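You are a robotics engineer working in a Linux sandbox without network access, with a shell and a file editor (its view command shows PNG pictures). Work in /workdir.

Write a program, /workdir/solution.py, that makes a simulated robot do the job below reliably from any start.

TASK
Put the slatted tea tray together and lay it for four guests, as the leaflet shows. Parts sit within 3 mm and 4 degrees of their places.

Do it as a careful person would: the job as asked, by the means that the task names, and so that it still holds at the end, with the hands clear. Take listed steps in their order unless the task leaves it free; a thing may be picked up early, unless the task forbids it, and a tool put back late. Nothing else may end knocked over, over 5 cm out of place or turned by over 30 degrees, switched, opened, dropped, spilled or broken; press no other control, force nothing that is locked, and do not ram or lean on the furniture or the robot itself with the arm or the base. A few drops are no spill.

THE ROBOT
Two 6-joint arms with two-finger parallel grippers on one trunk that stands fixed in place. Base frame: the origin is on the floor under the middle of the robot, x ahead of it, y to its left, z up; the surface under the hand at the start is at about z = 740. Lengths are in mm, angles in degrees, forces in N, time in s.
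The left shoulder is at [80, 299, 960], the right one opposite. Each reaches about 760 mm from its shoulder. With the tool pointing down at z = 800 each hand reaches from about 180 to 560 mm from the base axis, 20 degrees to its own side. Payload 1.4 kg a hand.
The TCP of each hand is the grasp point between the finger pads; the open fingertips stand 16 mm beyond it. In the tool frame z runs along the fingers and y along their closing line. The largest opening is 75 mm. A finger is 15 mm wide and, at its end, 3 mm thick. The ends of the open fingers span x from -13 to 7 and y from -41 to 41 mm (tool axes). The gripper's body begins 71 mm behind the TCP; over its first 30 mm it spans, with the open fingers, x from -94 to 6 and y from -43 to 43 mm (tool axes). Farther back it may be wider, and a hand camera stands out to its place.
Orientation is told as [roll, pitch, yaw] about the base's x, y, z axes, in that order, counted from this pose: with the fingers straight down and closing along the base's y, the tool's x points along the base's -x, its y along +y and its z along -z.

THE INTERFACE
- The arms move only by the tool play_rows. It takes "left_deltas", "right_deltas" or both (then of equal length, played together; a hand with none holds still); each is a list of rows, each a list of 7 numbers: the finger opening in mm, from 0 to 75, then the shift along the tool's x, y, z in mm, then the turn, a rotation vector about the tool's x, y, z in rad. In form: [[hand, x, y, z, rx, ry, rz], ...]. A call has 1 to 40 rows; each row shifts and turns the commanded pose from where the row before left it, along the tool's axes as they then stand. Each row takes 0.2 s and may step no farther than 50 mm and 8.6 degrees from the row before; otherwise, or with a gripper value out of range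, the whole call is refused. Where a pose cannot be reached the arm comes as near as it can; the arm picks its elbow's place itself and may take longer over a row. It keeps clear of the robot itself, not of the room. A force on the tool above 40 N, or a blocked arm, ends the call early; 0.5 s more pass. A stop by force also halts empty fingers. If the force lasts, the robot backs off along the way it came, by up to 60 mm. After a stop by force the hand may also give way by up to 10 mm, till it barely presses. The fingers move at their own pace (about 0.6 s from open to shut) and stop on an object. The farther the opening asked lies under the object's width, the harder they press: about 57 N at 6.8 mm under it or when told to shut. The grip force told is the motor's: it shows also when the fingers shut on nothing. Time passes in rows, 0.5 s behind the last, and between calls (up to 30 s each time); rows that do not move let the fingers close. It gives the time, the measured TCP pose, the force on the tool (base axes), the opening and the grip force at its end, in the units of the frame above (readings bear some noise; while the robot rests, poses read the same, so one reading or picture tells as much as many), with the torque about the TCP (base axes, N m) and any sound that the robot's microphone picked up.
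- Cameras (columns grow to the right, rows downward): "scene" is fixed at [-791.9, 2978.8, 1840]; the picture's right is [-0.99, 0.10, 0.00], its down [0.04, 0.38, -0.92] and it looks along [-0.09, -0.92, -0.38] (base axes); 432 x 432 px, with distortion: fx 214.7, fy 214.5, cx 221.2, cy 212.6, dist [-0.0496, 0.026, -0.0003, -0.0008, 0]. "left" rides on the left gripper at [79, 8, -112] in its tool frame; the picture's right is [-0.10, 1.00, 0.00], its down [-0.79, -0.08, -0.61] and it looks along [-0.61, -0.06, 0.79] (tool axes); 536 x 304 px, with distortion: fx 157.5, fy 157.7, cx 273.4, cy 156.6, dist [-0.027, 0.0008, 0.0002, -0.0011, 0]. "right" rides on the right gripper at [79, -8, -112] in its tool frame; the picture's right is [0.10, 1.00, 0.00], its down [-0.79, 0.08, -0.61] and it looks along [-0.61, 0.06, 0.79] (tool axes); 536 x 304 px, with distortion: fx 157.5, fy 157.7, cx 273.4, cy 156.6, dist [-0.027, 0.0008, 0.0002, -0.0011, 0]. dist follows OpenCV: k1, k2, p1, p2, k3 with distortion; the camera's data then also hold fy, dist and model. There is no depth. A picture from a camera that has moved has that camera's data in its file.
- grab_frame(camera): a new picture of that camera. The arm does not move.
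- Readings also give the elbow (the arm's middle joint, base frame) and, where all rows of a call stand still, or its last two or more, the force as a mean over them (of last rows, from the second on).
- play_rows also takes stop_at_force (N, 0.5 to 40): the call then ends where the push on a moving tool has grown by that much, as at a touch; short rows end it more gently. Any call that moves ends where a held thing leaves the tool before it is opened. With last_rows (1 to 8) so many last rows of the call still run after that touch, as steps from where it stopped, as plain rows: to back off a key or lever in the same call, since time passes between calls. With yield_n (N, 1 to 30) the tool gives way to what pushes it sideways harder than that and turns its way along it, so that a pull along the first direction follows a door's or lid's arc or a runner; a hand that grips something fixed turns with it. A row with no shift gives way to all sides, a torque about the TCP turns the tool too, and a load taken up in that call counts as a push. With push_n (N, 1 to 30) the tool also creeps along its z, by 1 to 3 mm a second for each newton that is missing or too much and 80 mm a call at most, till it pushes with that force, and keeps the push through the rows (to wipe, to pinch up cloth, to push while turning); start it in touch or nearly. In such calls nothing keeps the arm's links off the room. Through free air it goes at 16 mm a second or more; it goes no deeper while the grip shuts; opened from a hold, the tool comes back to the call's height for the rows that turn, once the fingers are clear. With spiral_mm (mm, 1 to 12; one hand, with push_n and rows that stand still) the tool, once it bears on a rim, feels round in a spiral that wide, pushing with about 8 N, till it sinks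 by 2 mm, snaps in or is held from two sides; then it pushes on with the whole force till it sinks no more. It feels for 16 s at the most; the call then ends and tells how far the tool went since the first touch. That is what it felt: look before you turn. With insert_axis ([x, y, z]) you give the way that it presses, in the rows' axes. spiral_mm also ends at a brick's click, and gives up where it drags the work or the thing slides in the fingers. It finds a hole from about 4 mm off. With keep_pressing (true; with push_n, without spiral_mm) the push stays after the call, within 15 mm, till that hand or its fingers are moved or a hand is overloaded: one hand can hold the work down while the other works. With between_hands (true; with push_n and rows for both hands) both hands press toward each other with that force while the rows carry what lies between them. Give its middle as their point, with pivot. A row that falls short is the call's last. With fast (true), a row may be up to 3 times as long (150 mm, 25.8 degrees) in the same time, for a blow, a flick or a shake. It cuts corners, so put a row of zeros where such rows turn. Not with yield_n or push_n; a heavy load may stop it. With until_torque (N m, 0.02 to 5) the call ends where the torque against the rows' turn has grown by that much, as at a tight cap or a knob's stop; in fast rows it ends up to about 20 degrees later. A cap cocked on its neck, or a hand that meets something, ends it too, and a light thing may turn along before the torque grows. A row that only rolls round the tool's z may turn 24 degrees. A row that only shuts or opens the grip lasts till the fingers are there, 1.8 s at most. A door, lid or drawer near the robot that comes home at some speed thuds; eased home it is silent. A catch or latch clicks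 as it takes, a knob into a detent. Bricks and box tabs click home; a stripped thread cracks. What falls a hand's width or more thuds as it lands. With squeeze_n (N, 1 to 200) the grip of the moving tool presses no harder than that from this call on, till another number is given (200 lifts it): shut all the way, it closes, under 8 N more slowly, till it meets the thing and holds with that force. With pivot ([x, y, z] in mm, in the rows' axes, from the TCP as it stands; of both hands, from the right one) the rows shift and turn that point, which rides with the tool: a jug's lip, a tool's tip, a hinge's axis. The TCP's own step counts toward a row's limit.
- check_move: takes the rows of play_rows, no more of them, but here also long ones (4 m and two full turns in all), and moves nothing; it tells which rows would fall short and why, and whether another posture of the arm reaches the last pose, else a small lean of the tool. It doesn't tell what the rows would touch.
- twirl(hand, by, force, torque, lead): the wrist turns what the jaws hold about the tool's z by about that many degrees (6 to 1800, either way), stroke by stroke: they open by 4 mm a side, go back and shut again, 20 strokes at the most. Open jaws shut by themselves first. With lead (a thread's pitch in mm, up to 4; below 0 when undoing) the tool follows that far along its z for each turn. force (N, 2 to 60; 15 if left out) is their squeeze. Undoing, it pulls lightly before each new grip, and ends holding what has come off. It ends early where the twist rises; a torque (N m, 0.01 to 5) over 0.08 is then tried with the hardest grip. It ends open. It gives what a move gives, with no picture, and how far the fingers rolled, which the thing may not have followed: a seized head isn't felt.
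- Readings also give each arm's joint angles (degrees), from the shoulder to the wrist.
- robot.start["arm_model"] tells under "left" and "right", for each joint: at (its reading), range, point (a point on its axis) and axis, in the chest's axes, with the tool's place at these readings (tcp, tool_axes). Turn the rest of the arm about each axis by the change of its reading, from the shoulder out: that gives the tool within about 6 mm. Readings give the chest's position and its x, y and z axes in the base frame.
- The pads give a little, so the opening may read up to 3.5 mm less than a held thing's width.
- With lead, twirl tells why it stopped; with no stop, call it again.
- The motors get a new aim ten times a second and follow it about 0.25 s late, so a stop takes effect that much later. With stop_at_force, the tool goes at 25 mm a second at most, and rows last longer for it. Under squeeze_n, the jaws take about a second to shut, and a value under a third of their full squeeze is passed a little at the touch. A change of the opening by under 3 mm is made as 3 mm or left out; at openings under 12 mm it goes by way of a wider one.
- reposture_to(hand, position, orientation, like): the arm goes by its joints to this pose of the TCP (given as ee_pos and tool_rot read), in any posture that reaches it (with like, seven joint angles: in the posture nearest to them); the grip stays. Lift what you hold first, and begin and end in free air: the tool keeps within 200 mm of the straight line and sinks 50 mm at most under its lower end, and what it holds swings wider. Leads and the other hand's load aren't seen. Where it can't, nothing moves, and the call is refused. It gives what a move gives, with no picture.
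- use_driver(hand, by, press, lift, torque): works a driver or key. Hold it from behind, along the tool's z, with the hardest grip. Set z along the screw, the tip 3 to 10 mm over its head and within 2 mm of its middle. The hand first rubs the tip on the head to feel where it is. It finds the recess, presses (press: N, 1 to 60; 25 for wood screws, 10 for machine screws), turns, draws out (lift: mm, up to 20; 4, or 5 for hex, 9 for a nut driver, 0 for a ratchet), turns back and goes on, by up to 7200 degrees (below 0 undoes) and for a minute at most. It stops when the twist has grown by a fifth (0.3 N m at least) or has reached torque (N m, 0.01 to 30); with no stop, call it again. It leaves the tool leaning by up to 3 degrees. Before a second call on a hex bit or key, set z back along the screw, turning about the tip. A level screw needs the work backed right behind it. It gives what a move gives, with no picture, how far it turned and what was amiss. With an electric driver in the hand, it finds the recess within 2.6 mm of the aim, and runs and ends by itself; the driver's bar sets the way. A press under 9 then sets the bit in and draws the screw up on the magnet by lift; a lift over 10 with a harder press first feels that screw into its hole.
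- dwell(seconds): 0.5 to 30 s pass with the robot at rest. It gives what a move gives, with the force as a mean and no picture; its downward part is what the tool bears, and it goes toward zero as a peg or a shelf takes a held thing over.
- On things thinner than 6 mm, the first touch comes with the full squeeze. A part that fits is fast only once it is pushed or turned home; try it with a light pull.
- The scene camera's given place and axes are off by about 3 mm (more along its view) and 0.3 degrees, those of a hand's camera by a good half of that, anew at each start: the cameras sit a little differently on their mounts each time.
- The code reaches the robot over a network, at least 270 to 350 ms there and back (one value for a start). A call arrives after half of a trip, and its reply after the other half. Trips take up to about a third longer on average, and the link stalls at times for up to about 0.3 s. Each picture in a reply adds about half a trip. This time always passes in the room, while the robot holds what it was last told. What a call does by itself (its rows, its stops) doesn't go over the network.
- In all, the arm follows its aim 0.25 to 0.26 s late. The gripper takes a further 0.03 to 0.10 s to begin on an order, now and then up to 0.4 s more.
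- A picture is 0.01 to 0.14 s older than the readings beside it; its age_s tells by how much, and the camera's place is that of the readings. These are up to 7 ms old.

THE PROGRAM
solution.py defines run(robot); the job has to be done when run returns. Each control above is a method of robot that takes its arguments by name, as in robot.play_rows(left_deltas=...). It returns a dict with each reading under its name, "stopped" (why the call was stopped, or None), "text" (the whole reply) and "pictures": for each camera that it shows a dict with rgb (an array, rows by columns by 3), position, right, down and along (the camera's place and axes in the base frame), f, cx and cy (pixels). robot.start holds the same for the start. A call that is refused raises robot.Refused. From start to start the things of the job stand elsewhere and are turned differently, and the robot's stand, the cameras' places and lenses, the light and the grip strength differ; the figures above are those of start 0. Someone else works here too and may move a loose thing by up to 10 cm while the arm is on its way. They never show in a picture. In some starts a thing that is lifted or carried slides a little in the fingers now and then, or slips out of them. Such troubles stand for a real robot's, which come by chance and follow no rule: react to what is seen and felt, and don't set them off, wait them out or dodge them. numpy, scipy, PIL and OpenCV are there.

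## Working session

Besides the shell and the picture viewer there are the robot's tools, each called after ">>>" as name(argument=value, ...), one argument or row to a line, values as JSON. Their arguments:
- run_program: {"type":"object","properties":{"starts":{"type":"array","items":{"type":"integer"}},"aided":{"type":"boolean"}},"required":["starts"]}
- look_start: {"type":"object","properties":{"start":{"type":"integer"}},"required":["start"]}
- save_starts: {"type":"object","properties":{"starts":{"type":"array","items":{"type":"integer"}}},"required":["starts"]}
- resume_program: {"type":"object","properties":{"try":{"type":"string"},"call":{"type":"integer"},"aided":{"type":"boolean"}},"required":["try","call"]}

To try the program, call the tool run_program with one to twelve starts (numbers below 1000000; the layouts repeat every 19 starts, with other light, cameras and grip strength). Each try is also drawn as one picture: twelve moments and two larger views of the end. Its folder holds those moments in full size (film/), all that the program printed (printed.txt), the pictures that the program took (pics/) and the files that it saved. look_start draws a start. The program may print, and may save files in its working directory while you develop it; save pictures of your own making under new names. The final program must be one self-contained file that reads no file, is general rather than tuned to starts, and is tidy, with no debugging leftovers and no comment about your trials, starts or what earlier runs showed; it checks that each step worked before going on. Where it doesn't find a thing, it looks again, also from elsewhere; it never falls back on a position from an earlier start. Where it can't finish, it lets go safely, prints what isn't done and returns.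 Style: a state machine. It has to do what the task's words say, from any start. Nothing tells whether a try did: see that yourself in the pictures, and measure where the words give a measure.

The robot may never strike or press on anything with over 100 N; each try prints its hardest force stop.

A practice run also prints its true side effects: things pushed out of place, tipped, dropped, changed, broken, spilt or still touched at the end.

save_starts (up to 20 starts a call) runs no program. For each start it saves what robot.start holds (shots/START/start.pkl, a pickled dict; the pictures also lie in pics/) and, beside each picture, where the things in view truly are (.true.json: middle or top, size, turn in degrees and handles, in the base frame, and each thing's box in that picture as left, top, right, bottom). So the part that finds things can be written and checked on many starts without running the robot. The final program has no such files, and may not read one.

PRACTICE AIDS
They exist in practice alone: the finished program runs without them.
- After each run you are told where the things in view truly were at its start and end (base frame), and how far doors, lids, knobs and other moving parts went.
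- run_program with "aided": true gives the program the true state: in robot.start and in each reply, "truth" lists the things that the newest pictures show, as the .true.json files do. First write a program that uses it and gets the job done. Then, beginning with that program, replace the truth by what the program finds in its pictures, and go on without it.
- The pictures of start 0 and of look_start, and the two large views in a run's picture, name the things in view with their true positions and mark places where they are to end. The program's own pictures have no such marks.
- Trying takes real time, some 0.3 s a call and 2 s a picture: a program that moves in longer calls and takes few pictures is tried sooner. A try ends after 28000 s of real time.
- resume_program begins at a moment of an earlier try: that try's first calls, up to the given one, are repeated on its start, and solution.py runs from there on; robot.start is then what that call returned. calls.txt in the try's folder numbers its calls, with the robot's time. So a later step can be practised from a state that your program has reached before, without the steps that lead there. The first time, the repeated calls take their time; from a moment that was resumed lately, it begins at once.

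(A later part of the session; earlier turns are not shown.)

```bash
cd /workdir && cat src/a_geometry.py src/c_vision.py
```

```text
"""Put the slatted tea tray together and lay it for four guests.

The hand cameras keep a model of the table up to date by fitting the parts' outlines to each picture; the same fit
calibrates the arms. A planner picks arm and grasp for each part, and a state machine works through the leaflet.
Lengths are in mm, angles in degrees, poses are 4 x 4 matrices in the base frame.
"""
from itertools import permutations, product
from typing import NamedTuple

import cv2
import numpy as np
from scipy.spatial.transform import Rotation

TABLE = 740.0
UP = np.array([0.0, 0.0, 1.0])


# ---------------------------------------------------------------------------------------------------------- geometry

def turn(axis, degrees):
    """Rotation matrices about a coordinate axis."""
    angle = np.radians(degrees)
    j, k = (axis + 1) % 3, (axis + 2) % 3
    R = np.zeros(np.shape(angle) + (3, 3))
    R[..., axis, axis] = 1
    R[..., j, j] = R[..., k, k] = np.cos(angle)
    R[..., k, j] = np.sin(angle)
    R[..., j, k] = -np.sin(angle)
    return R


def pose(position=(0, 0, 0), R=np.eye(3)):
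    position = np.asarray(position, float)
    T = np.zeros(np.broadcast_shapes(position.shape[:-1], R.shape[:-2]) + (4, 4))
    T[..., :3, :3], T[..., :3, 3], T[..., 3, 3] = R, position, 1
    return T


def flat(x, y, z, yaw=0.0):
    return pose(np.stack(np.broadcast_arrays(x, y, z), -1), turn(2, yaw))


def inverse(T):
    R = np.swapaxes(T[..., :3, :3], -1, -2)
    return pose(-(R @ T[..., :3, 3:])[..., 0], R)


def apply(T, points):
    return points @ np.swapaxes(T[..., :3, :3], -1, -2) + T[..., None, :3, 3]


def raised(T, height):
    return flat(0, 0, height) @ T


def nudge(x):
    """The pose made by a shift and a rotation vector."""
    x = np.array(x, float)
    return pose(x[..., :3], Rotation.from_rotvec(x[..., 3:], degrees=True).as_matrix())


def difference(A, B):
    """Shift and rotation vector that lead from pose A to pose B, in A's axes."""
    D = inverse(A) @ B
    return np.r_[D[:3, 3], Rotation.from_matrix(D[:3, :3]).as_rotvec(degrees=True)]


def heading(T):
    return np.degrees(np.arctan2(T[..., 1, 0] - T[..., 0, 1], T[..., 0, 0] + T[..., 1, 1]))


def lean(T):
    return np.degrees(np.arccos(np.clip(T[..., 2, 2], -1, 1)))


def upright(T):
    return flat(*T[:3, 3], heading(T))


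def wrap(angle, period=360.0):
    return (angle + period / 2) % period - period / 2


def length(v):
    return np.sqrt((v * v).sum(-1))


def unit(v):
    return v / (length(v)[..., None] + 1e-12)


def resample(corners, step):
    """Points at even distances along a polyline, and its direction there."""
    corners = np.array(corners, float)
    run = np.r_[0, np.cumsum(length(np.diff(corners, axis=0)))]
    n = max(1, round(run[-1] / step))
    at = (np.arange(n) + 0.5) * run[-1] / n
    before, here, after = (np.stack([np.interp(at + d, run, c) for c in corners.T], -1) for d in (-step, 0, step))
    return here, unit(after - before)


# ------------------------------------------------------------------------------------------------------------ vision

WOOD = np.array([128.0, 112.0, 92.0], np.float32)


def chroma(rgb):
    """Redness (against green) and coolness (blue against red) of each pixel."""
    r, g, b = np.moveaxis(np.log(rgb), -1, 0)
    return r - g + 0.85 * (b - g), b - r


class Picture:
    """A hand camera's picture, with its colours balanced on the table's wood and the gripper masked out."""

    def __init__(self, shot, wood):
        self.focal, self.middle = np.array([shot["f"], shot["fy"]]), np.array([shot["cx"], shot["cy"]])
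        self.distortion = np.array(shot["dist"], float)
        self.up = np.array([shot[axis][2] for axis in ("right", "down", "along")])
        rgb = shot["rgb"].astype(np.float32)
        self.size = np.array(rgb.shape[1::-1])
        soft = cv2.GaussianBlur(rgb, (0, 0), 1.0) + 2
        redness, coolness = chroma(soft)
        brown = (np.abs(redness + 0.025) < 0.07) & (np.abs(coolness + 0.4) < 0.27)
        self.wood = np.median(soft[brown], 0) if brown.sum() > 1500 else wood
        self.rgb = cv2.GaussianBlur(rgb, (0, 0), 0.6) * (WOOD / self.wood)
        redness, coolness = chroma(soft / self.wood)
        self.light = soft[..., 1] / self.wood[1]
        self.colours = {"red": (redness > 0.09) & (coolness < 0.45),
                        "yellow": (redness < -0.07) & (coolness < 0.2) & (self.light > 0.9),
                        "green": (redness < -0.15) & (coolness > 0.22),
                        "grey": (np.abs(redness) < 0.09) & (coolness > 0.25),
                        "wood": (np.abs(redness) < 0.06) & (np.abs(coolness) < 0.2) & (self.light > 0.45)}
        self.pale = self.colours["grey"] & (self.light > 1.2)
        self.blind, self.opening, self.mount = np.zeros(rgb.shape[:2], np.uint8), 0.0, np.eye(4)

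    def project(self, Q):
        xy = Q[..., :2] / np.maximum(Q[..., 2:], 1.0)
        k1, k2, p1, p2, k3 = self.distortion
        x, y = xy[..., 0], xy[..., 1]
        r2 = np.minimum(x * x + y * y, 8)
        bend = np.stack([2 * p1 * x * y + p2 * (r2 + 2 * x * x), p1 * (r2 + 2 * y * y) + 2 * p2 * x * y], -1)
        return (xy * (1 + r2 * (k1 + r2 * (k2 + r2 * k3)))[..., None] + bend) * self.focal + self.middle

    def rays(self, pixels):
        rays = np.c_[(pixels - self.middle) / self.focal, np.ones(len(pixels))] * 100
        for _ in range(6):
            rays[:, :2] += (pixels - self.project(rays)) / self.focal * 100
        return unit(rays)

    def paint(self, image, Q, value):
        """Fill the convex hull of points, given in the camera's axes."""
        Q = Q[Q[:, 2] > 10]
        if len(Q) > 2:
            corners = np.clip(self.project(Q), -3000, 3000).round().astype(np.int32)
            cv2.fillConvexPoly(image, cv2.convexHull(corners), value)

    def mask(self, gripper, opening, mount):
        self.opening, self.mount = opening, mount
        for solid in gripper.solids(opening)[:4]:
            for a, b in zip(solid, solid[1:]):
                self.paint(self.blind, apply(inverse(mount), np.vstack([a, b])), 1)
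        self.blind = cv2.dilate(self.blind, np.ones((7, 7), np.uint8))

    def lookup(self, image, pixels):
        at = np.clip(pixels.round(), 0, self.size - 1).astype(int)
        return image[at[..., 1], at[..., 0]]

    def shows(self, Q):
        pixels = self.project(Q)
        inside = (Q[:, 2] > 20) & (pixels > 3).all(1) & (pixels < self.size - 4).all(1)
        x, y, z = apply(self.mount, Q).T
        between_fingers = (np.abs(y) < self.opening / 2 - 1) & (self.opening > 25) & (x > -35) & (z > -45) & (z < 5)
        in_front = (x > 8) & (z < 10) | between_fingers
        return inside & (in_front | (self.lookup(self.blind, pixels) == 0))

    def steps(self, pixels, normals, contrast, reach):
        """The three likeliest colour steps along each normal: their offsets and their heights."""
        offsets = np.arange(-reach - 1, reach + 1.01, 0.5)
        across = pixels[:, None] + offsets[:, None] * normals[:, None]
        along = normals[:, None, ::-1] * (1, -1)
        colours = sum(cv2.remap(self.rgb, (across + k * along).astype(np.float32), None, cv2.INTER_CUBIC,
                                borderMode=cv2.BORDER_REPLICATE) for k in (-1, 0, 1)) / 3
        profile = (colours * contrast[:, None]).sum(2)
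        fall = profile[:, :-2] - profile[:, 2:]
        before, here, after = fall[:, :-2], fall[:, 1:-1], fall[:, 2:]
        height = np.where((here >= before) & (here > after) & (here > 2.5), here, 0)
        place = offsets[2:-2] + 0.25 * (before - after) / np.minimum(before - 2 * here + after, -1e-6)
        best = np.argsort(-np.sqrt(height) / (1 + (offsets[2:-2] / reach) ** 2), axis=1)[:, :3]
        return np.take_along_axis(place * (height > 0), best, 1), np.take_along_axis(height, best, 1)


class Sighting:
    """A shape at a pose in the camera's axes, and how well the picture bears it out."""

    def __init__(self, shape, seen):
        self.shape, self.seen, self.fitted = shape, seen, seen
        self.eye = inverse(seen)[:3, 3]

    def trace(self, picture, others):
        """Keep the edges in view, and find how they move in the picture when the shape moves."""
        E = self.shape.outline(self.eye, picture.up @ self.seen[:3, :3])
        Q = apply(self.seen, E[:, POINT])
        keep = picture.shows(Q)
        if not isinstance(self.shape, Gripper):
            keep &= ~hidden(self.shape, E[:, POINT], self.eye, -0.7)
        for shape, back in others:
            if keep.any():
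                keep[keep] = ~hidden(shape, apply(back, Q[keep]), back[:3, 3], 1.5)
            if isinstance(self.shape, shape.covers):
                keep &= shape.distance(apply(back, Q)) > 3.5
            if self.shape is LID and shape is TEAPOT:
                backed = shape.backs(E, back[:3, 3], back @ self.seen) & (E[:, CONTRAST] == CLAY).all(1)
                E[backed, POINT] -= 0.7 * E[backed, OUTWARD]
                E[backed, CONTRAST] = PALE
        self.share = keep.mean()
        self.edges = E = E[keep]
        Q = apply(self.seen, E[:, POINT])
        self.pixels = picture.project(Q)
        slope = np.stack([picture.project(Q + 0.01 * axis) - self.pixels for axis in self.seen[:3, :3].T], -1) * 100
        along, outward = (slope @ E[:, TANGENT, None])[..., 0], (slope @ E[:, OUTWARD, None])[..., 0]
        self.normals = unit(along[:, ::-1] * (1, -1))
        self.normals *= np.where((self.normals * outward).sum(1) < 0, -1, 1)[:, None]
        self.border = (E[:, CONTRAST] == self.shape.contrast).all(1)
        against_wall = (unit(Q) @ picture.up > -0.3) & picture.lookup(picture.pale, self.pixels + 5 * self.normals)
        E[self.border & against_wall, CONTRAST] = DARK
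        self.flow = np.concatenate([slope, np.radians(np.cross(E[:, None, POINT], slope))], -1)
        self.jacobian = (self.normals[:, None] @ self.flow)[:, 0]
        self.weight = np.minimum(1, 1.3 * length(along))

    def judge(self, picture, offset, weight, found):
        """Sum the edges up into what they say about the pose, and into the share that agrees in the worst direction."""
        J = self.jacobian
        self.information, self.pull = J.T @ (J * weight[:, None]), J.T @ (weight * offset)
        self.amount = self.weight.sum()
        planar = J[:, [0, 1, 5]] * (1, 1, 60 / max(self.shape.half)) if hasattr(self.shape, "half") else J[:, :3]
        whole, agreeing = (planar.T @ (planar * w[:, None]) + 0.3 * np.eye(3) for w in (self.weight, self.weight * found))
        self.support = np.linalg.eigvals(np.linalg.solve(whole, agreeing)).real.min()
        self.agreement = (self.weight * found).sum() / (self.amount + 1e-6)
        colour = picture.colours[COLOUR[self.shape.contrast]]
        inside, outside = (picture.lookup(colour, (self.pixels + d * self.normals)[self.border]) for d in (-2.5, 3))
        self.inside, self.outside = (a.sum() / (len(a) + 1e-6) for a in (inside, outside))
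        self.hollow = (self.shape is LID and LID.opens_to(self.eye)
                       and np.median(picture.lookup(picture.light, picture.project(apply(self.seen, LID.dome)))) < 0.33)

    def overlaps(self, other):
        """Whether both take the same patch of the picture for their own."""
        ours, theirs = (cv2.convexHull(s.pixels.astype(np.float32)) for s in (self, other))
        areas = sorted(map(cv2.contourArea, (ours, theirs)))
        return cv2.intersectConvexConvex(ours, theirs)[0] > 0.45 * areas[1]

    @property
    def good(self):
        return self.amount > 6 and self.support > 0.33 and self.agreement > 0.5 and not self.hollow


def pieces(mask):
    """The patches in a mask, both whole and cut apart at their necks."""
    found = []
    for size, least in ((1, 25), (7, 8), (13, 3), (21, 3)):
        disc = cv2.getStructuringElement(cv2.MORPH_ELLIPSE, (size, size))
        _, labels, stats, middles = cv2.connectedComponentsWithStats(cv2.erode(mask, disc))
        for label in np.flatnonzero(stats[1:, cv2.CC_STAT_AREA] > least) + 1:
            if all(length(middles[label] - middle) > 6 for middle in found):
                found.append(middles[label])
                yield cv2.dilate((labels == label).astype(np.uint8), disc)


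def rough_alignment(picture, sightings, covariance):
    """The likely motion that best lays the outlines round patches of their own colour."""
    root = np.linalg.cholesky(covariance + 1e-6 * np.eye(len(covariance)))
    rng, probes = np.random.default_rng(0), []
    stride = 1 + sum(len(s.pixels) for s in sightings) // 250
    for i, s in enumerate(sightings):
        image = cv2.blur(picture.colours[COLOUR[s.shape.contrast]].astype(np.float32), (5, 5))
        probes.append((image, s.pixels[::stride], s.normals[::stride], s.flow[::stride] @ root[6 * i:6 * i + 6]))
    flow = np.vstack([p[3].reshape(-1, len(root)) for p in probes])
    axes = np.linalg.svd(flow, full_matrices=False)[2][:6].T
    best = np.zeros((1, axes.shape[1]))
    for count, spread in ((1500, 1.0), (600, 0.3), (400, 0.12)):
        tries = np.vstack([best, best[rng.integers(len(best), size=count)] + spread * rng.normal(size=(count, best.shape[1]))])
        score = -0.6 * (tries ** 2).sum(1)
        for image, pixels, normals, flow in probes:
            moved = pixels + np.moveaxis(flow @ axes @ tries.T, -1, 0)
            score += (picture.lookup(image, moved - 2.5 * normals) - picture.lookup(image, moved + 2.5 * normals)).sum(1)
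        best = tries[np.argsort(-score)[:12]]
    return root @ axes @ best[0]


def align(picture, guesses, covariance, others=()):
    """Fit outlines to a picture. Guesses and others are (shape, pose in the camera's axes); others only hide things."""
    n = len(guesses)
    x = np.zeros(6 * n)

    def traced():
        sightings = [Sighting(shape, seen @ nudge(x[6 * i:6 * i + 6])) for i, (shape, seen) in enumerate(guesses)]
        backs = [(s.shape, inverse(s.seen)) for s in sightings] + [(shape, inverse(seen)) for shape, seen in others]
        for i, s in enumerate(sightings):
            s.trace(picture, backs[:i] + backs[i + 1:])
        return sightings, np.concatenate([np.full(len(s.pixels), i) for i, s in enumerate(sightings)])

    sightings, owner = traced()
    if len(owner) < 6:
        for s in sightings:
            s.judge(picture, *np.zeros((3, len(s.pixels))))
        return sightings
    blocks = covariance.reshape(n, 6, n, 6)[np.arange(n), :, np.arange(n)]
    doubt = np.concatenate([np.sqrt(((s.jacobian @ b) * s.jacobian).sum(1)) for s, b in zip(sightings, blocks)])
    if np.median(doubt) > 3:
        x = rough_alignment(picture, sightings, covariance)
        sightings, owner = traced()
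    for stage, width in enumerate((np.clip(np.percentile(doubt, 90), 1.5, 3.5), 1.2)):
        if stage:
            sightings, owner = traced()
        if not len(owner):
            break
        J, pixels, normals, density = (np.concatenate([getattr(s, a) for s in sightings])
                                       for a in ("jacobian", "pixels", "normals", "weight"))
        contrast = np.vstack([s.edges[:, CONTRAST] for s in sightings])
        places, heights = picture.steps(pixels, normals, contrast, round(2.5 * width))
        trust = (heights / (heights + 5)) ** 2 * np.sqrt(heights / (heights.max(1, keepdims=True) + 1e-6))
        full = np.zeros((len(J), n, 6))
        full[np.arange(len(J)), owner] = J
        full, start = full.reshape(len(J), -1), x.copy()
        for blur in np.geomspace(width, 0.7, 9):
            miss = places - (full @ (x - start))[:, None]
            likely = trust / (1 + (miss / blur) ** 2 / 3) ** 3
            offset = (likely * places).sum(1) / (likely.sum(1) + 1e-9)
            weight = density * likely.sum(1) / (likely.sum(1) + 0.15) / blur ** 2
            information = full.T @ (full * weight[:, None])
            x = covariance @ np.linalg.solve(np.eye(6 * n) + information @ covariance,
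                                             full.T @ (weight * offset) + information @ start)
    for i, s in enumerate(sightings):
        if not len(owner):
            s.judge(picture, *np.zeros((3, 0)))
            continue
        own = owner == i
        found = ((np.abs(miss[own]) < 0.8 + 0.4 * length(J[own, :3])[:, None]) & (heights[own] > 3)).any(1)
        s.judge(picture, offset[own], weight[own], found)
        s.fitted = s.seen @ nudge((x - start)[6 * i:6 * i + 6])
    return sightings
```

```bash
cd /workdir && sed -n 1,140p src/b_shapes.py; cat dev/fall.py; cat dev/sub.py
```

```text
# ------------------------------------------------------------------------------------------------------------ shapes
# An edge is a row of: point, tangent, outward direction, and colour weights under which inside is brighter than outside.

POINT, TANGENT, OUTWARD, CONTRAST = slice(0, 3), slice(3, 6), slice(6, 9), slice(9, 12)
YELLOW, SHADED_YELLOW, DARK_RED, STEEL = (0.4, 0.7, -0.7), (-0.3, 1.3, -1.15), (-0.3, -0.9, 0.7), (-0.6, 0.0, 0.9)
CLAY, PALE, GREEN, BRIGHT, DARK = (1.1, -1.5, 0.1), (0.0, 0.3, 0.5), (-1.0, 0.7, 0.3), (0.25, 0.25, 0.25), (-0.3, -0.3, -0.3)
COLOUR = {YELLOW: "yellow", DARK_RED: "red", STEEL: "grey", CLAY: "red", GREEN: "green", DARK: "grey"}


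def edges(points, tangents, outward, contrast):
    return np.hstack(np.broadcast_arrays(points, tangents, np.array(outward, float), np.array(contrast, float)))


def line(a, b, outward, contrast, step=5.0):
    return edges(*resample([a, b], step), outward, contrast)


def rectangle(x, y, z, contrast, corner=2.0, step=5.0):
    return np.vstack([line((corner - x, s * y, z), (x - corner, s * y, z), (0, s, 0), contrast, step) for s in (-1, 1)]
                     + [line((s * x, corner - y, z), (s * x, y - corner, z), (s, 0, 0), contrast, step) for s in (-1, 1)])


def facing(E, eye):
    return ((eye - E[:, POINT]) * E[:, OUTWARD]).sum(1) > 0


def loop(radius, z, n=40):
    """Points and tangents round the z axis; the radius is a number or a function of the angle."""
    def at(angle):
        r = radius(wrap(angle)) if callable(radius) else radius
        return np.c_[r * np.cos(np.radians(angle)), r * np.sin(np.radians(angle)), np.full(n, z)]
    angle = np.arange(n) * 360.0 / n
    return at(angle), unit(at(angle + 1) - at(angle - 1))


def tube(curve, thickness, eye, side, contrast):
    """One side of the outline of a round bar that follows a curve; on a loop, side 1 is the outer one."""
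    points, tangents = curve
    outward = side * unit(np.cross(tangents, eye - points))
    return edges(points + outward * np.reshape(thickness, (-1, 1)), tangents, outward, contrast)


def outer_edge(ring, thickness, eye, contrast):
    """The outer side of a level loop, seen from above or from below."""
    return tube(ring, thickness, eye, 1 if eye[2] > ring[0][0, 2] else -1, contrast)


def box_distance(P, middle, half):
    d = np.abs(P - middle) - half
    return length(np.maximum(d, 0)) + np.minimum(d.max(-1), 0)


class Lathe:
    """A solid of revolution, given as (radius, height) from the bottom up."""

    def __init__(self, *profile):
        self.r, self.z = np.array(profile, float).T
        self.samples, along = resample(profile, 1.0)
        self.normals = np.c_[along[:, 1], -along[:, 0]]
        self.foot = loop(np.interp(2, self.z, self.r), 2, 28)

    def distance(self, P):
        slope = np.interp(P[..., 2], self.samples[:, 1], np.maximum(self.normals[:, 0], 0.6))
        side = (length(P[..., :2]) - np.interp(P[..., 2], self.z, self.r)) * slope
        ends = np.maximum(P[..., 2] - self.z[-1], self.z[0] - P[..., 2])
        return np.hypot(np.maximum(side, 0), np.maximum(ends, 0)) + np.minimum(np.maximum(side, ends), 0)

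    def outline(self, eye, contrast, step=3.5):
        (r, z), (nr, nz) = self.samples.T, self.normals.T
        cosine = (nr * r + nz * (z - eye[2])) / (nr * length(eye[:2]) + 1e-9)
        seen = (np.abs(cosine) < 0.985) & (z > 3)
        rows = [outer_edge(self.foot, 0, eye, contrast) if eye[2] < 0.45 * length(eye) else np.zeros((0, 12))]
        for side in (-1, 1) if seen.sum() > 2 else ():
            angle = np.arctan2(eye[1], eye[0]) + side * np.arccos(cosine[seen])
            ring = np.c_[np.cos(angle), np.sin(angle)]
            points, normals = np.c_[ring * r[seen, None], z[seen]], np.c_[ring * nr[seen, None], nz[seen]]
            run = np.r_[0, np.cumsum(length(np.diff(points, axis=0)))]
            keep = np.unique(run // step, return_index=True)[1]
            rows.append(edges(points, unit(np.cross(normals, eye - points)), normals, contrast)[keep])
        return np.vstack(rows)


class Shape:
    """A kind of part, standing on z = 0. Its period is the turn after which it looks the same (0: any turn), its waist
    the height of the middle of what one sees of it, its skin a grid of points on its upper side and its surface a cloud
    all round it. In its place it may cover the rim of another kind."""
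    count, period, covers, most_lean = 1, 0, (), 180

    def __init__(self):
        x, y = (np.linspace(-h, h, int(h / 0.75) + 1) for h in self.half)
        skin = np.stack(np.meshgrid(x, y, self.height + 1.0), -1).reshape(-1, 3)
        falling = np.arange(len(skin))
        while len(falling):
            gap = self.distance(skin[falling])
            falling = falling[(gap > 0.3) & (skin[falling, 2] > 0)]
            skin[falling, 2] -= np.maximum(0.25, 0.8 * self.distance(skin[falling]))
        self.skin = skin[skin[:, 2] > 0]
        self.middle = np.array([0, 0, self.height / 2])
        self.wobble = 57 / np.array([max(self.half[1], self.height / 2), max(self.half[0], self.height / 2), max(self.half)])
        rng = np.random.default_rng(0)
        cloud = self.middle + rng.uniform(-1, 1, (50000, 3)) * (*self.half, self.height / 2)
        self.surface = cloud[np.abs(self.distance(cloud) + 0.5) < 0.7][:4000]
        self.extremes = np.unique(self.surface[(self.surface @ rng.normal(size=(3, 150))).argmax(0)], axis=0)

    def backs(self, E, eye, T=np.eye(4)):
        """Which edges the eye sees in front of this shape; T leads from their axes to the shape's."""
        points = apply(T, E[:, POINT] + E[:, OUTWARD])[:, None]
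        return self.distance(points + unit(points - eye) * np.arange(5.0, 60, 5)[:, None]).min(1, initial=1.0) < 0

    def rim(self, curve, thickness, eye):
        E = outer_edge(curve, thickness, eye, self.contrast)
        own = self.backs(E, eye)
        E[own, POINT] -= 0.35 * E[own, OUTWARD]
        E[own, CONTRAST] = BRIGHT
        return E[~own | self.opens_to(eye)]

    def opens_to(self, eye):
        return eye[2] - self.height > 0.15 * length(eye)

    def flanks(self, E, eye):
        return E[~self.backs(E, eye)]


class Frame(Shape):
    name, half, height, waist, period, contrast = "frame", (136, 88), 48, 24, 180, DARK_RED
    inner, ledge, ledge_top, floor = (120.3, 80.4), 69.5, 36.0, 7.8

    def __init__(self):
        super().__init__()
        ledges = [line((x - 14, s * self.ledge, self.ledge_top), (x + 14, s * self.ledge, self.ledge_top), (0, s, 0), BRIGHT, 9)
                  for x in range(-100, 101, 40) for s in (-1, 1)]
        inner = np.vstack([rectangle(*self.inner, self.height - 0.4, BRIGHT, 4, 7), *ledges])
        inner[:, OUTWARD] *= -1
        self.brinks = np.vstack([inner, rectangle(135.8, 88.2, self.height - 0.4, BRIGHT, 4, 9)])

    def distance(self, P):
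        block = box_distance(P, (0, 0, self.height / 2), (*self.half, self.height / 2))
        well = box_distance(P, (0, 0, self.floor + 500), (self.inner[0], self.ledge, 500))
        pockets = box_distance(P, (0, 0, self.ledge_top + 500), (*self.inner, 500))
from t3 import *
# fall.py SHAPE RUN n... : candidates for a dropped part from these looks
def debug(R,ns,shape,top=4,draw=True):
    W,h,pic=at_look(R,ns[-1]);maps(R,W)
    tr={tuple(t['centre']):t for n in ns for t in R.looks[n]['truth'] if NAME.get(t['name']) is shape}
    for p in W.of(shape):
        if p.local is not None and (p.lost or lean(p.pose)>6 or any(t['tilt']>5 and length(p.middle-t['centre'])<35 for t in tr.values())): p.local=None
    pics=[R.pic(n) for n in ns]
    for p,n in zip(pics,ns): p.camera=R.looks[n]['cam']
    t0=time.time();E=Evidence(W,shape,pics);C=E.clues();t1=time.time()
    print(R.dir[14:],ns,'truth',[(t['centre'],t['yaw'],t['tilt']) for t in tr.values() if t['tilt']>5 or shape.count==1],len(C),'clues',C[:1],f'{t1-t0:.1f}s')
    G=E.rough_poses(C) if len(C) else [];t2=time.time();out=sorted([(*E.refined(g),g) for g in G],key=lambda o:-o[0]);print(f'   {len(G)} rough {t2-t1:.1f}s refine {time.time()-t2:.1f}s')
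    for a,T,g in out[:top]: print(f'   agr {a:.2f} score {E.scores(T):.2f} ({E.scores(g):.2f}) {apply(T,shape.middle[None])[0]} from {apply(g,shape.middle[None])[0]} lean {lean(T):.0f} z {T[:3,2]} y {T[:3,1]}')
    ims=[]
    for (p,v,d),n in zip(E.views,ns):
        im=canvas(p,3);m=cv2.resize((v>.5).astype(np.uint8),None,fx=3,fy=3,interpolation=cv2.INTER_NEAREST);cv2.drawContours(im,cv2.findContours(m,cv2.RETR_LIST,cv2.CHAIN_APPROX_NONE)[0],-1,(255,0,255),1)
        c=p.size/2
        for a,T,g in out[:1]:
            s=Sighting(shape,inverse(p.camera)@T);s.trace(p,[]);dots(im,s.pixels,(0,255,0));c=p.project(apply(s.seen,shape.middle[None]))[0]
        x,y=np.clip(c-(90,70),0,p.size-(180,140)).astype(int)*3
        im=np.ascontiguousarray(im[y:y+420,x:x+540][::-1,::-1]);cv2.putText(im,str(n),(5,20),0,.7,(0,255,255),2);ims.append(im)
    return ims
if __name__=='__main__':
    ims=[]
    for a in sys.argv[1:]:
        sh,run,ns=a.split(':');ims+=debug(Run(run),[int(n) for n in ns.split(',')],globals()[sh])
    sheet(ims,min(4,len(ims)))
def sub(f,*pairs):
    f='/workdir/'+f;s=open(f).read()
    for a,b in pairs:
        assert s.count(a)==1,(f,a,s.count(a))
        s=s.replace(a,b)
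    open(f,'w').write(s)
def between(f,a,b,new):
    f='/workdir/'+f;s=open(f).read();assert s.count(a)==1,(a,s.count(a));i=s.index(a);j=s.index(b,i+1) if b else len(s);open(f,'w').write(s[:i]+new+s[j:])
```

```bash
cd /workdir && sed -n 140,328p src/b_shapes.py; cat dev/off.py dev/t3.py dev/st.py; ls runs 2>/dev/null | tail -5; ls
```

```text
        pockets = box_distance(P, (0, 0, self.ledge_top + 500), (*self.inner, 500))
        return np.maximum(block, -np.minimum(well, pockets))

    def outline(self, eye, up):
        """The border against the table, and the edges at which a light top meets a dark wall."""
        top, foot = (rectangle(135.6, 88.1, z, self.contrast, 4, 7) for z in (self.height - 0.4, 0.4))
        brinks = self.brinks[(unit(eye - self.brinks[:, POINT]) * self.brinks[:, OUTWARD]).sum(1) > 0.15]
        return np.vstack([top[~facing(top, eye)], foot[facing(foot, eye)], brinks])


class Pan(Shape):
    name, half, height, waist, period, contrast = "drip pan", (117, 67), 25, 20, 180, STEEL
    wall, fin, most_lean = 22.5, (29.0, 3.0), 35

    def distance(self, P):
        walls = box_distance(P[..., :2], 0, self.half) + 0.3 * (self.wall - P[..., 2])
        shell = np.maximum(np.maximum(walls, np.abs(P[..., 2] - self.wall / 2) - self.wall / 2), np.minimum(-walls, P[..., 2]) - 2)
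        return np.minimum(shell, box_distance(P, (0, 0, self.height / 2), (*self.fin, self.height / 2)))

    def outline(self, eye, up):
        return rectangle(*self.half, self.wall, self.contrast, 14, 6)


class Slat(Shape):
    name, half, height, waist, period, contrast, count, covers = "slat", (15, 79), 12, 11, 180, YELLOW, 6, Frame
    most_lean = 110

    def distance(self, P):
        return box_distance(P, (0, 0, self.height / 2), (*self.half, self.height / 2))

    def outline(self, eye, up):
        """The border round the faces that are turned up, since only these stand out from the table."""
        half, normals = np.array([14.85, 78.9, 6]), np.vstack([np.eye(3), -np.eye(3)])
        lit = (normals @ up > 0.13) & (normals @ (eye - self.middle) > np.tile(half, 2)) | (normals @ up == np.abs(up).max())
        sides = [(self.middle + (a + b) * half, np.cross(a, b) * (half - 2), b) for a, b in product(normals[lit], normals[~lit])]
        E = np.vstack([line(at - along, at + along, outward, self.contrast, 5.5) for at, along, outward in sides if along.any()])
        shaded = E[(E[:, POINT][:, 1] * np.sign(eye[1]) < -78) & (length(eye) < 220)]
        shaded[:, CONTRAST] = SHADED_YELLOW
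        return np.vstack([E, shaded])


class Teapot(Shape):
    name, half, height, waist, period, contrast = "teapot", (59, 29), 57, 27, 360, CLAY
    body = Lathe((17, 0), (24, 6), (27.7, 13), (28.8, 20), (28, 30), (23.7, 43), (19.8, 53), (19.5, 57))
    spout = resample([(25.8, 0, 22), (36, 0, 25), (43.1, 0, 33.9), (47.3, 0, 45.4), (54.2, 0, 54.6)], 3.5)
    handle = resample([(-22.7, 0, 42.8), (-34, 0, 47.5), (-46, 0, 45.7), (-52, 0, 35), (-48.5, 0, 25), (-40.2, 0, 17.6),
                       (-27.5, 0, 15)], 3.5)
    bars = ((spout, np.linspace(6.5, 3.2, len(spout[0]))), (handle, np.full(len(handle[0]), 3.2)))
    mouth = loop(17.9, 56.4, 28)

    def distance(self, P):
        d = self.body.distance(P)
        for (points, _), thickness in self.bars:
            d = np.minimum(d, (length(P[..., None, :] - points[::2]) - thickness[::2]).min(-1))
        return d

    def outline(self, eye, up):
        bars = [tube(curve, thickness, eye, side, CLAY) for curve, thickness in self.bars for side in (-1, 1)]
        border = self.flanks(np.vstack([self.body.outline(eye, CLAY), outer_edge(self.mouth, 1.3, eye, CLAY), *bars]), eye)
        return np.vstack([border, tube(self.mouth, 1.3, eye, -1, (0.7, 0, 0))]) if self.opens_to(eye) else border


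class Pitcher(Shape):
    name, half, height, waist, period, contrast = "pitcher", (32, 28), 66, 36, 360, GREEN
    body = Lathe((19, 0), (22.4, 6), (26.6, 14), (28.1, 22), (26.9, 34), (25.5, 48), (24.6, 57), (25.5, 66))
    mouth = loop(lambda angle: 24.3 + 6.1 * np.exp(-(angle / 17) ** 2), 66.3, 56)

    def distance(self, P):
        return np.minimum(self.body.distance(P), length(P - (27, 0, 62)) - 4)

    def outline(self, eye, up):
        inner = tube(self.mouth, 1.5, eye, -1, BRIGHT)
        return np.vstack([self.flanks(self.body.outline(eye, GREEN), eye), self.rim(self.mouth, 1.2, eye),
                          inner[(inner[:, POINT][:, :2] @ unit(eye[:2]) > -5) & self.opens_to(eye)]])


class Sieve(Shape):
    name, half, height, waist, contrast, covers, plug = "sieve", (29, 29), 26, 25, STEEL, Pitcher, 14
    body = Lathe((16, 0), (19, 13.5), (27.5, 14.5), (29, 26))
    mouth = loop(28.6, 26.3, 44)

    def distance(self, P):
        return self.body.distance(P)

    def outline(self, eye, up):
        mouth = outer_edge(self.mouth, 0.7, eye, STEEL)
        return mouth if eye[2] > 0 else self.flanks(np.vstack([mouth, self.body.outline(eye, STEEL)]), eye)


class Lid(Shape):
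    name, half, height, waist, contrast, covers, plug = "lid", (21, 21), 29, 11, CLAY, Teapot, 8
    body = Lathe((15.5, 0), (15.5, 8), (21, 8.2), (21, 10.5), (5, 17), (4.5, 18), (6, 21), (6, 26), (4, 29))
    brim, dome = loop(19.9, 8.8, 36), loop(12, 14, 12)[0]

    def distance(self, P):
        return self.body.distance(P)

    def outline(self, eye, up):
        if not self.opens_to(eye):
            return self.flanks(np.vstack([outer_edge(self.brim, 1.2, eye, CLAY), self.body.outline(eye, CLAY)]), eye)
        ray = unit(eye - (0, 0, 23))
        across = unit(np.cross(UP, ray))
        angle = np.radians(np.linspace(-60, 60, 7))[:, None]
        outward = np.cos(angle) * np.cross(across, ray) + np.sin(angle) * across
        return np.vstack([tube(self.brim, 1.2, eye, 1, CLAY), edges((0, 0, 23) + 7 * outward, np.cross(ray, outward), outward, DARK)])


class Cup(Shape):
    name, half, height, waist, contrast, count = "cup", (24, 24), 32, 23, STEEL, 4
    body = Lathe((12.5, 0), (12.5, 3), (16.9, 6), (21, 12), (21.4, 20), (22.7, 27), (24.2, 32))
    mouth = loop(23.1, 32.2, 36)

    def distance(self, P):
        return self.body.distance(P)

    def outline(self, eye, up):
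        return np.vstack([self.flanks(self.body.outline(eye, STEEL), eye), self.rim(self.mouth, 1.2, eye)])


SHAPES = FRAME, PAN, SLAT, TEAPOT, PITCHER, SIEVE, LID, CUP = (
    Frame(), Pan(), Slat(), Teapot(), Pitcher(), Sieve(), Lid(), Cup())


class Gripper:
    """A gripper in its tool frame; the right one mirrors the left. A section is (z, least x, most x, least y, most y)."""
    contrast = DARK

    def __init__(self, sign):
        self.sign = sign

    def solids(self, opening):
        """Both fingers, the rack, the body, the wrist and the camera, each as the corners of a run of sections."""
        h = opening / 2
        finger = np.array([(16, -5, 6.5, h, h + 3), (-10, -23, 6.5, h, h + 7.7), (-51, -53, 6.5, h, h + 25),
                           (-70, -94, 6.5, h, h + 25)])
        solids = [finger, finger * (1, 1, 1, -1, -1), [(-62, -12, 5, h - 35, h), (-75, -12, 5, h - 35, h)],
                  [(-71, -94, 4, -37, 43), (-92, -94, 4, -37, 43), (-135, -76, -12, -32, 32)],
                  [(-135, -80, -8, -36, 36), (-215, -105, 5, -50, 50)],
                  [(-100, 64, 86, -8, 24), (-118, 64, 96, -8, 24), (-145, -10, 80, -16, 24)]]
        return [np.array([[(x0, y0, z), (x1, y0, z), (x1, y1, z), (x0, y1, z)] for z, x0, x1, y0, y1 in solid])
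                * (1, self.sign, 1) for solid in solids]

    def cloud(self, opening):
        """Points all over the surface, denser towards the fingertips."""
        points = []
        for solid in self.solids(opening):
            for a, b in zip(solid, solid[1:]):
                step = 5 if a[0, 2] > 0 else 12 if a[0, 2] > -50 else 22
                for share in np.linspace(0, 1, int(abs(a[0, 2] - b[0, 2]) / step) + 2):
                    ring = a + (b - a) * share
                    points += [np.linspace(p, q, int(length(p - q) / step) + 1, endpoint=False)
                               for p, q in zip(ring, np.roll(ring, -1, 0))]
        return np.unique(np.vstack(points).round(1), axis=0)

    def outline(self, eye, up):
        """What the hand's own camera sees of the wide open gripper."""
        E = np.vstack([line(a, b, outward, DARK, 3.0) for a, b, outward in GRIPPER_EDGES])
        E[:, 1:9:3] *= self.sign
        return E

    def distance(self, P):
        return np.full(P.shape[:-1], np.inf)


GRIPPER_EDGES = (
    ((6.2, -40.8, 14.8), (6.2, -44.7, -7.2), (0, -1, 0)), ((6.2, -46.0, -12.2), (6.2, -62.1, -50.7), (0, -1, 0)),
    ((6.2, 40.9, 14.8), (6.2, 44.8, -7.2), (0, 1, 0)), ((6.2, 46.1, -12.2), (6.2, 60.2, -46.2), (0, 1, 0)),
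    ((6.2, -39.4, 16.3), (6.2, -37.8, 16.3), (0, 0, 1)), ((6.2, 39.8, 16.3), (6.2, 38.2, 16.3), (0, 0, 1)),
    ((-6.8, -36.5, 10.3), (-42.8, -37.1, -39.2), (0, 1, 0)), ((-8.8, 36.9, 6.8), (-32.8, 37.5, -29.2), (0, -1, 0)),
    ((2.2, -63.6, -60.7), (-28.8, -63.4, -60.7), (0, -1, 0)), ((2.2, 62.2, -69.2), (-22.8, 62.1, -69.2), (0, 1, 0)),
    ((6.2, 61.4, -51.2), (6.2, 61.4, -66.2), (0, 1, 0)), ((5.2, 2.3, -65.2), (5.2, 2.6, -71.2), (0, -1, 0)),
    ((5.2, 6.2, -62.2), (5.2, 24.2, -62.1), (0, 0, 1)), ((3.2, -17.8, -71.9), (3.2, 0.2, -71.9), (0, 0, 1)))


def hidden(shape, points, eye, margin):
    """Which points the shape hides from the eye, or nearly so; all are in the shape's own axes."""
    way = eye - points
    way[np.abs(way) < 1e-6] = 1e-6
    low, high = np.r_[-np.array(shape.half), 0] - 2, np.r_[shape.half, shape.height] + 2
    a, b = (low - points) / way, (high - points) / way
    first = np.maximum(np.minimum(a, b).max(1), 3 / length(way))
    last = np.minimum(np.maximum(a, b).min(1), 1)
    hit = np.flatnonzero(first < last)
    share = first[hit, None] + (last - first)[hit, None] * np.linspace(0, 1, 16) ** 1.5
    allowed = np.minimum(margin, 0.15 * share * length(way)[hit, None] - 1.2)
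    result = np.zeros(len(points), bool)
    result[hit] = (shape.distance(points[hit, None] + way[hit, None] * share[..., None]) < allowed).any(1)
    return result

# offline state at a logged look
from runlib import *
from plan import Fake
_st=pickle.load(open('/workdir/shots/8/start.pkl','rb'))
def at_look(R,n,held=None):
    l=R.looks[n];H={k:Hand(Fake(_st),k) for k in('left','right')};W=World(list(H.values()));h=H[l['side']]
    h.read([c[2] for c in R.calls[:n] if l['side']+'_ee_pos' in c[2]][-1]);h.mount=l['mount'];h.errors[OFFSET]=difference(h.pose,l['cam']@inverse(l['mount']));h.width=l['width']
    W.covariance*=0.02
    for sh,T,v,lost in R.parts(n):
        p=[p for p in W.of(sh) if p.local is None][0];p.local,p.in_view,p.misses,p.hits=T,v,int(lost),3;W.forget(p,np.arange(6),[.7,.7,.2,.2,.2,1])
    if held:
        p=min([p for p in W.of(held) if p.local is not None],key=lambda p:length(p.pose[:3,3]-h.pose[:3,3]));W.attach(p,h)
    pic=R.pic(n);h.picture=lambda shot=None:pic
    return W,h,pic
def show(W,h,pic,sc=2,label=''):
    im=canvas(pic,sc)
    for p in W.known():
        s=Sighting(p.shape,inverse(h.camera)@p.pose);s.trace(pic,[(a,inverse(b)) for a,b in W.scene(h,[p])]);dots(im,s.pixels,(0,255,0) if p.in_view else (0,0,255) if p.lost else (255,128,0),sc)
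    im=np.ascontiguousarray(im[::-1,::-1]);cv2.putText(im,str(label),(5,20),0,.7,(0,255,255),2);return im
from off import *
def maps(R,W):
    W.bare,W.white=R.L['bare'],R.L['white']
    for n,l in R.looks.items():
        pass
        for sh,T,v,lost in R.parts(n):
            if v and T[2,3]<743: W.occupied[cells_under(apply(T,sh.skin[::9]),CELL)]=True
def tryplan(W,p,target):
    t0=time.time();c,h,gr,k,spot=Planner(W,p).plan(target)
    if c==np.inf: print('  no plan');return
    T=p.resting@gr.approach[k];print(f'  cost {c:.0f} {h.side} {type(gr).__name__} w{gr.width} tool {T[:3,3]} z {T[:3,2]} y {T[:3,1]} spot',spot if spot is None else 'direct' if spot is target else spot[:3,3],f'{time.time()-t0:.1f}s')
    if spot is None:
        h.q=h.joints_for(raised(T,35))[0];p.parent,p.local=h,inverse(gr.held[k]);t0=time.time();S=Planner(W,p).spot_for(h,gr.release)
        if S is None: print('  no spot');return
        T=S@gr.held[k];print(f'  spot {S[:3,3]} lean {lean(S):.0f} tool {T[:3,3]} z {T[:3,2]} y {T[:3,1]} {time.time()-t0:.1f}s')
if __name__=='__main__':
  for run,n in (('023_start8',205),('023_start12',125)):
    R=Run(run);W,h,pic=at_look(R,n);maps(R,W)
    W.look(h,fallen=SLAT)
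    for p in W.of(SLAT):
        if not p.lost and lean(p.pose)>6: print(run,p.middle,lean(p.pose));tryplan(W,p,W.frame.pose@flat(-20,0,36))
  R=Run('023_start7');n=max(R.looks);W,h,pic=at_look(R,n);maps(R,W)
  L=W.leaflet()
  for p in W.of(CUP): print(p.middle,L[cells_under(p.middle,CELL)]);p.pose[2,3]<750 and tryplan(W,p,W.frame.pose@flat(93,-47,48))
import sys,re
# compact state listing: st.py RUN [from_time] [to_time]
f=f'/workdir/runs/{sys.argv[1]}/trace.txt';a=float(sys.argv[2]) if len(sys.argv)>2 else 0;b=float(sys.argv[3]) if len(sys.argv)>3 else 1e9
t=0;n=0;line='';looks=0
def flush():
    global line
    if line: print(line)
    line=''
for l in open(f):
    if 'stops so far' in l and 'stopped' not in l or 'was stopped' in l: continue
    l=l.rstrip();m=re.match(r'\s*(\d+)s (\w+) ?(.*)',l)
    if m: t=int(m[1])
    k=re.match(r'\s*(\d+) [lr] see',l)
    if k: n=int(k[1])
    if not a<=t<=b: continue
    if m:
        if m[2]=='reach': flush();line=f'{t}s #{n} '+re.sub(r'\s+',' ',m[3])+' |'
        else: line+=f' {m[2]}'
    elif k: line+='.' if 'P' in l.split('see')[1][:8] else '-'
    else: line+=' !'+l.strip()[:110]+'!'
flush()
024_start12
024_start2
024_start3
024_start7
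024_start8
build.py
dev
list_truth.py
mont.py
pics
runs
shots
show.py
showlog.py
solution.py
src
start0
v
```

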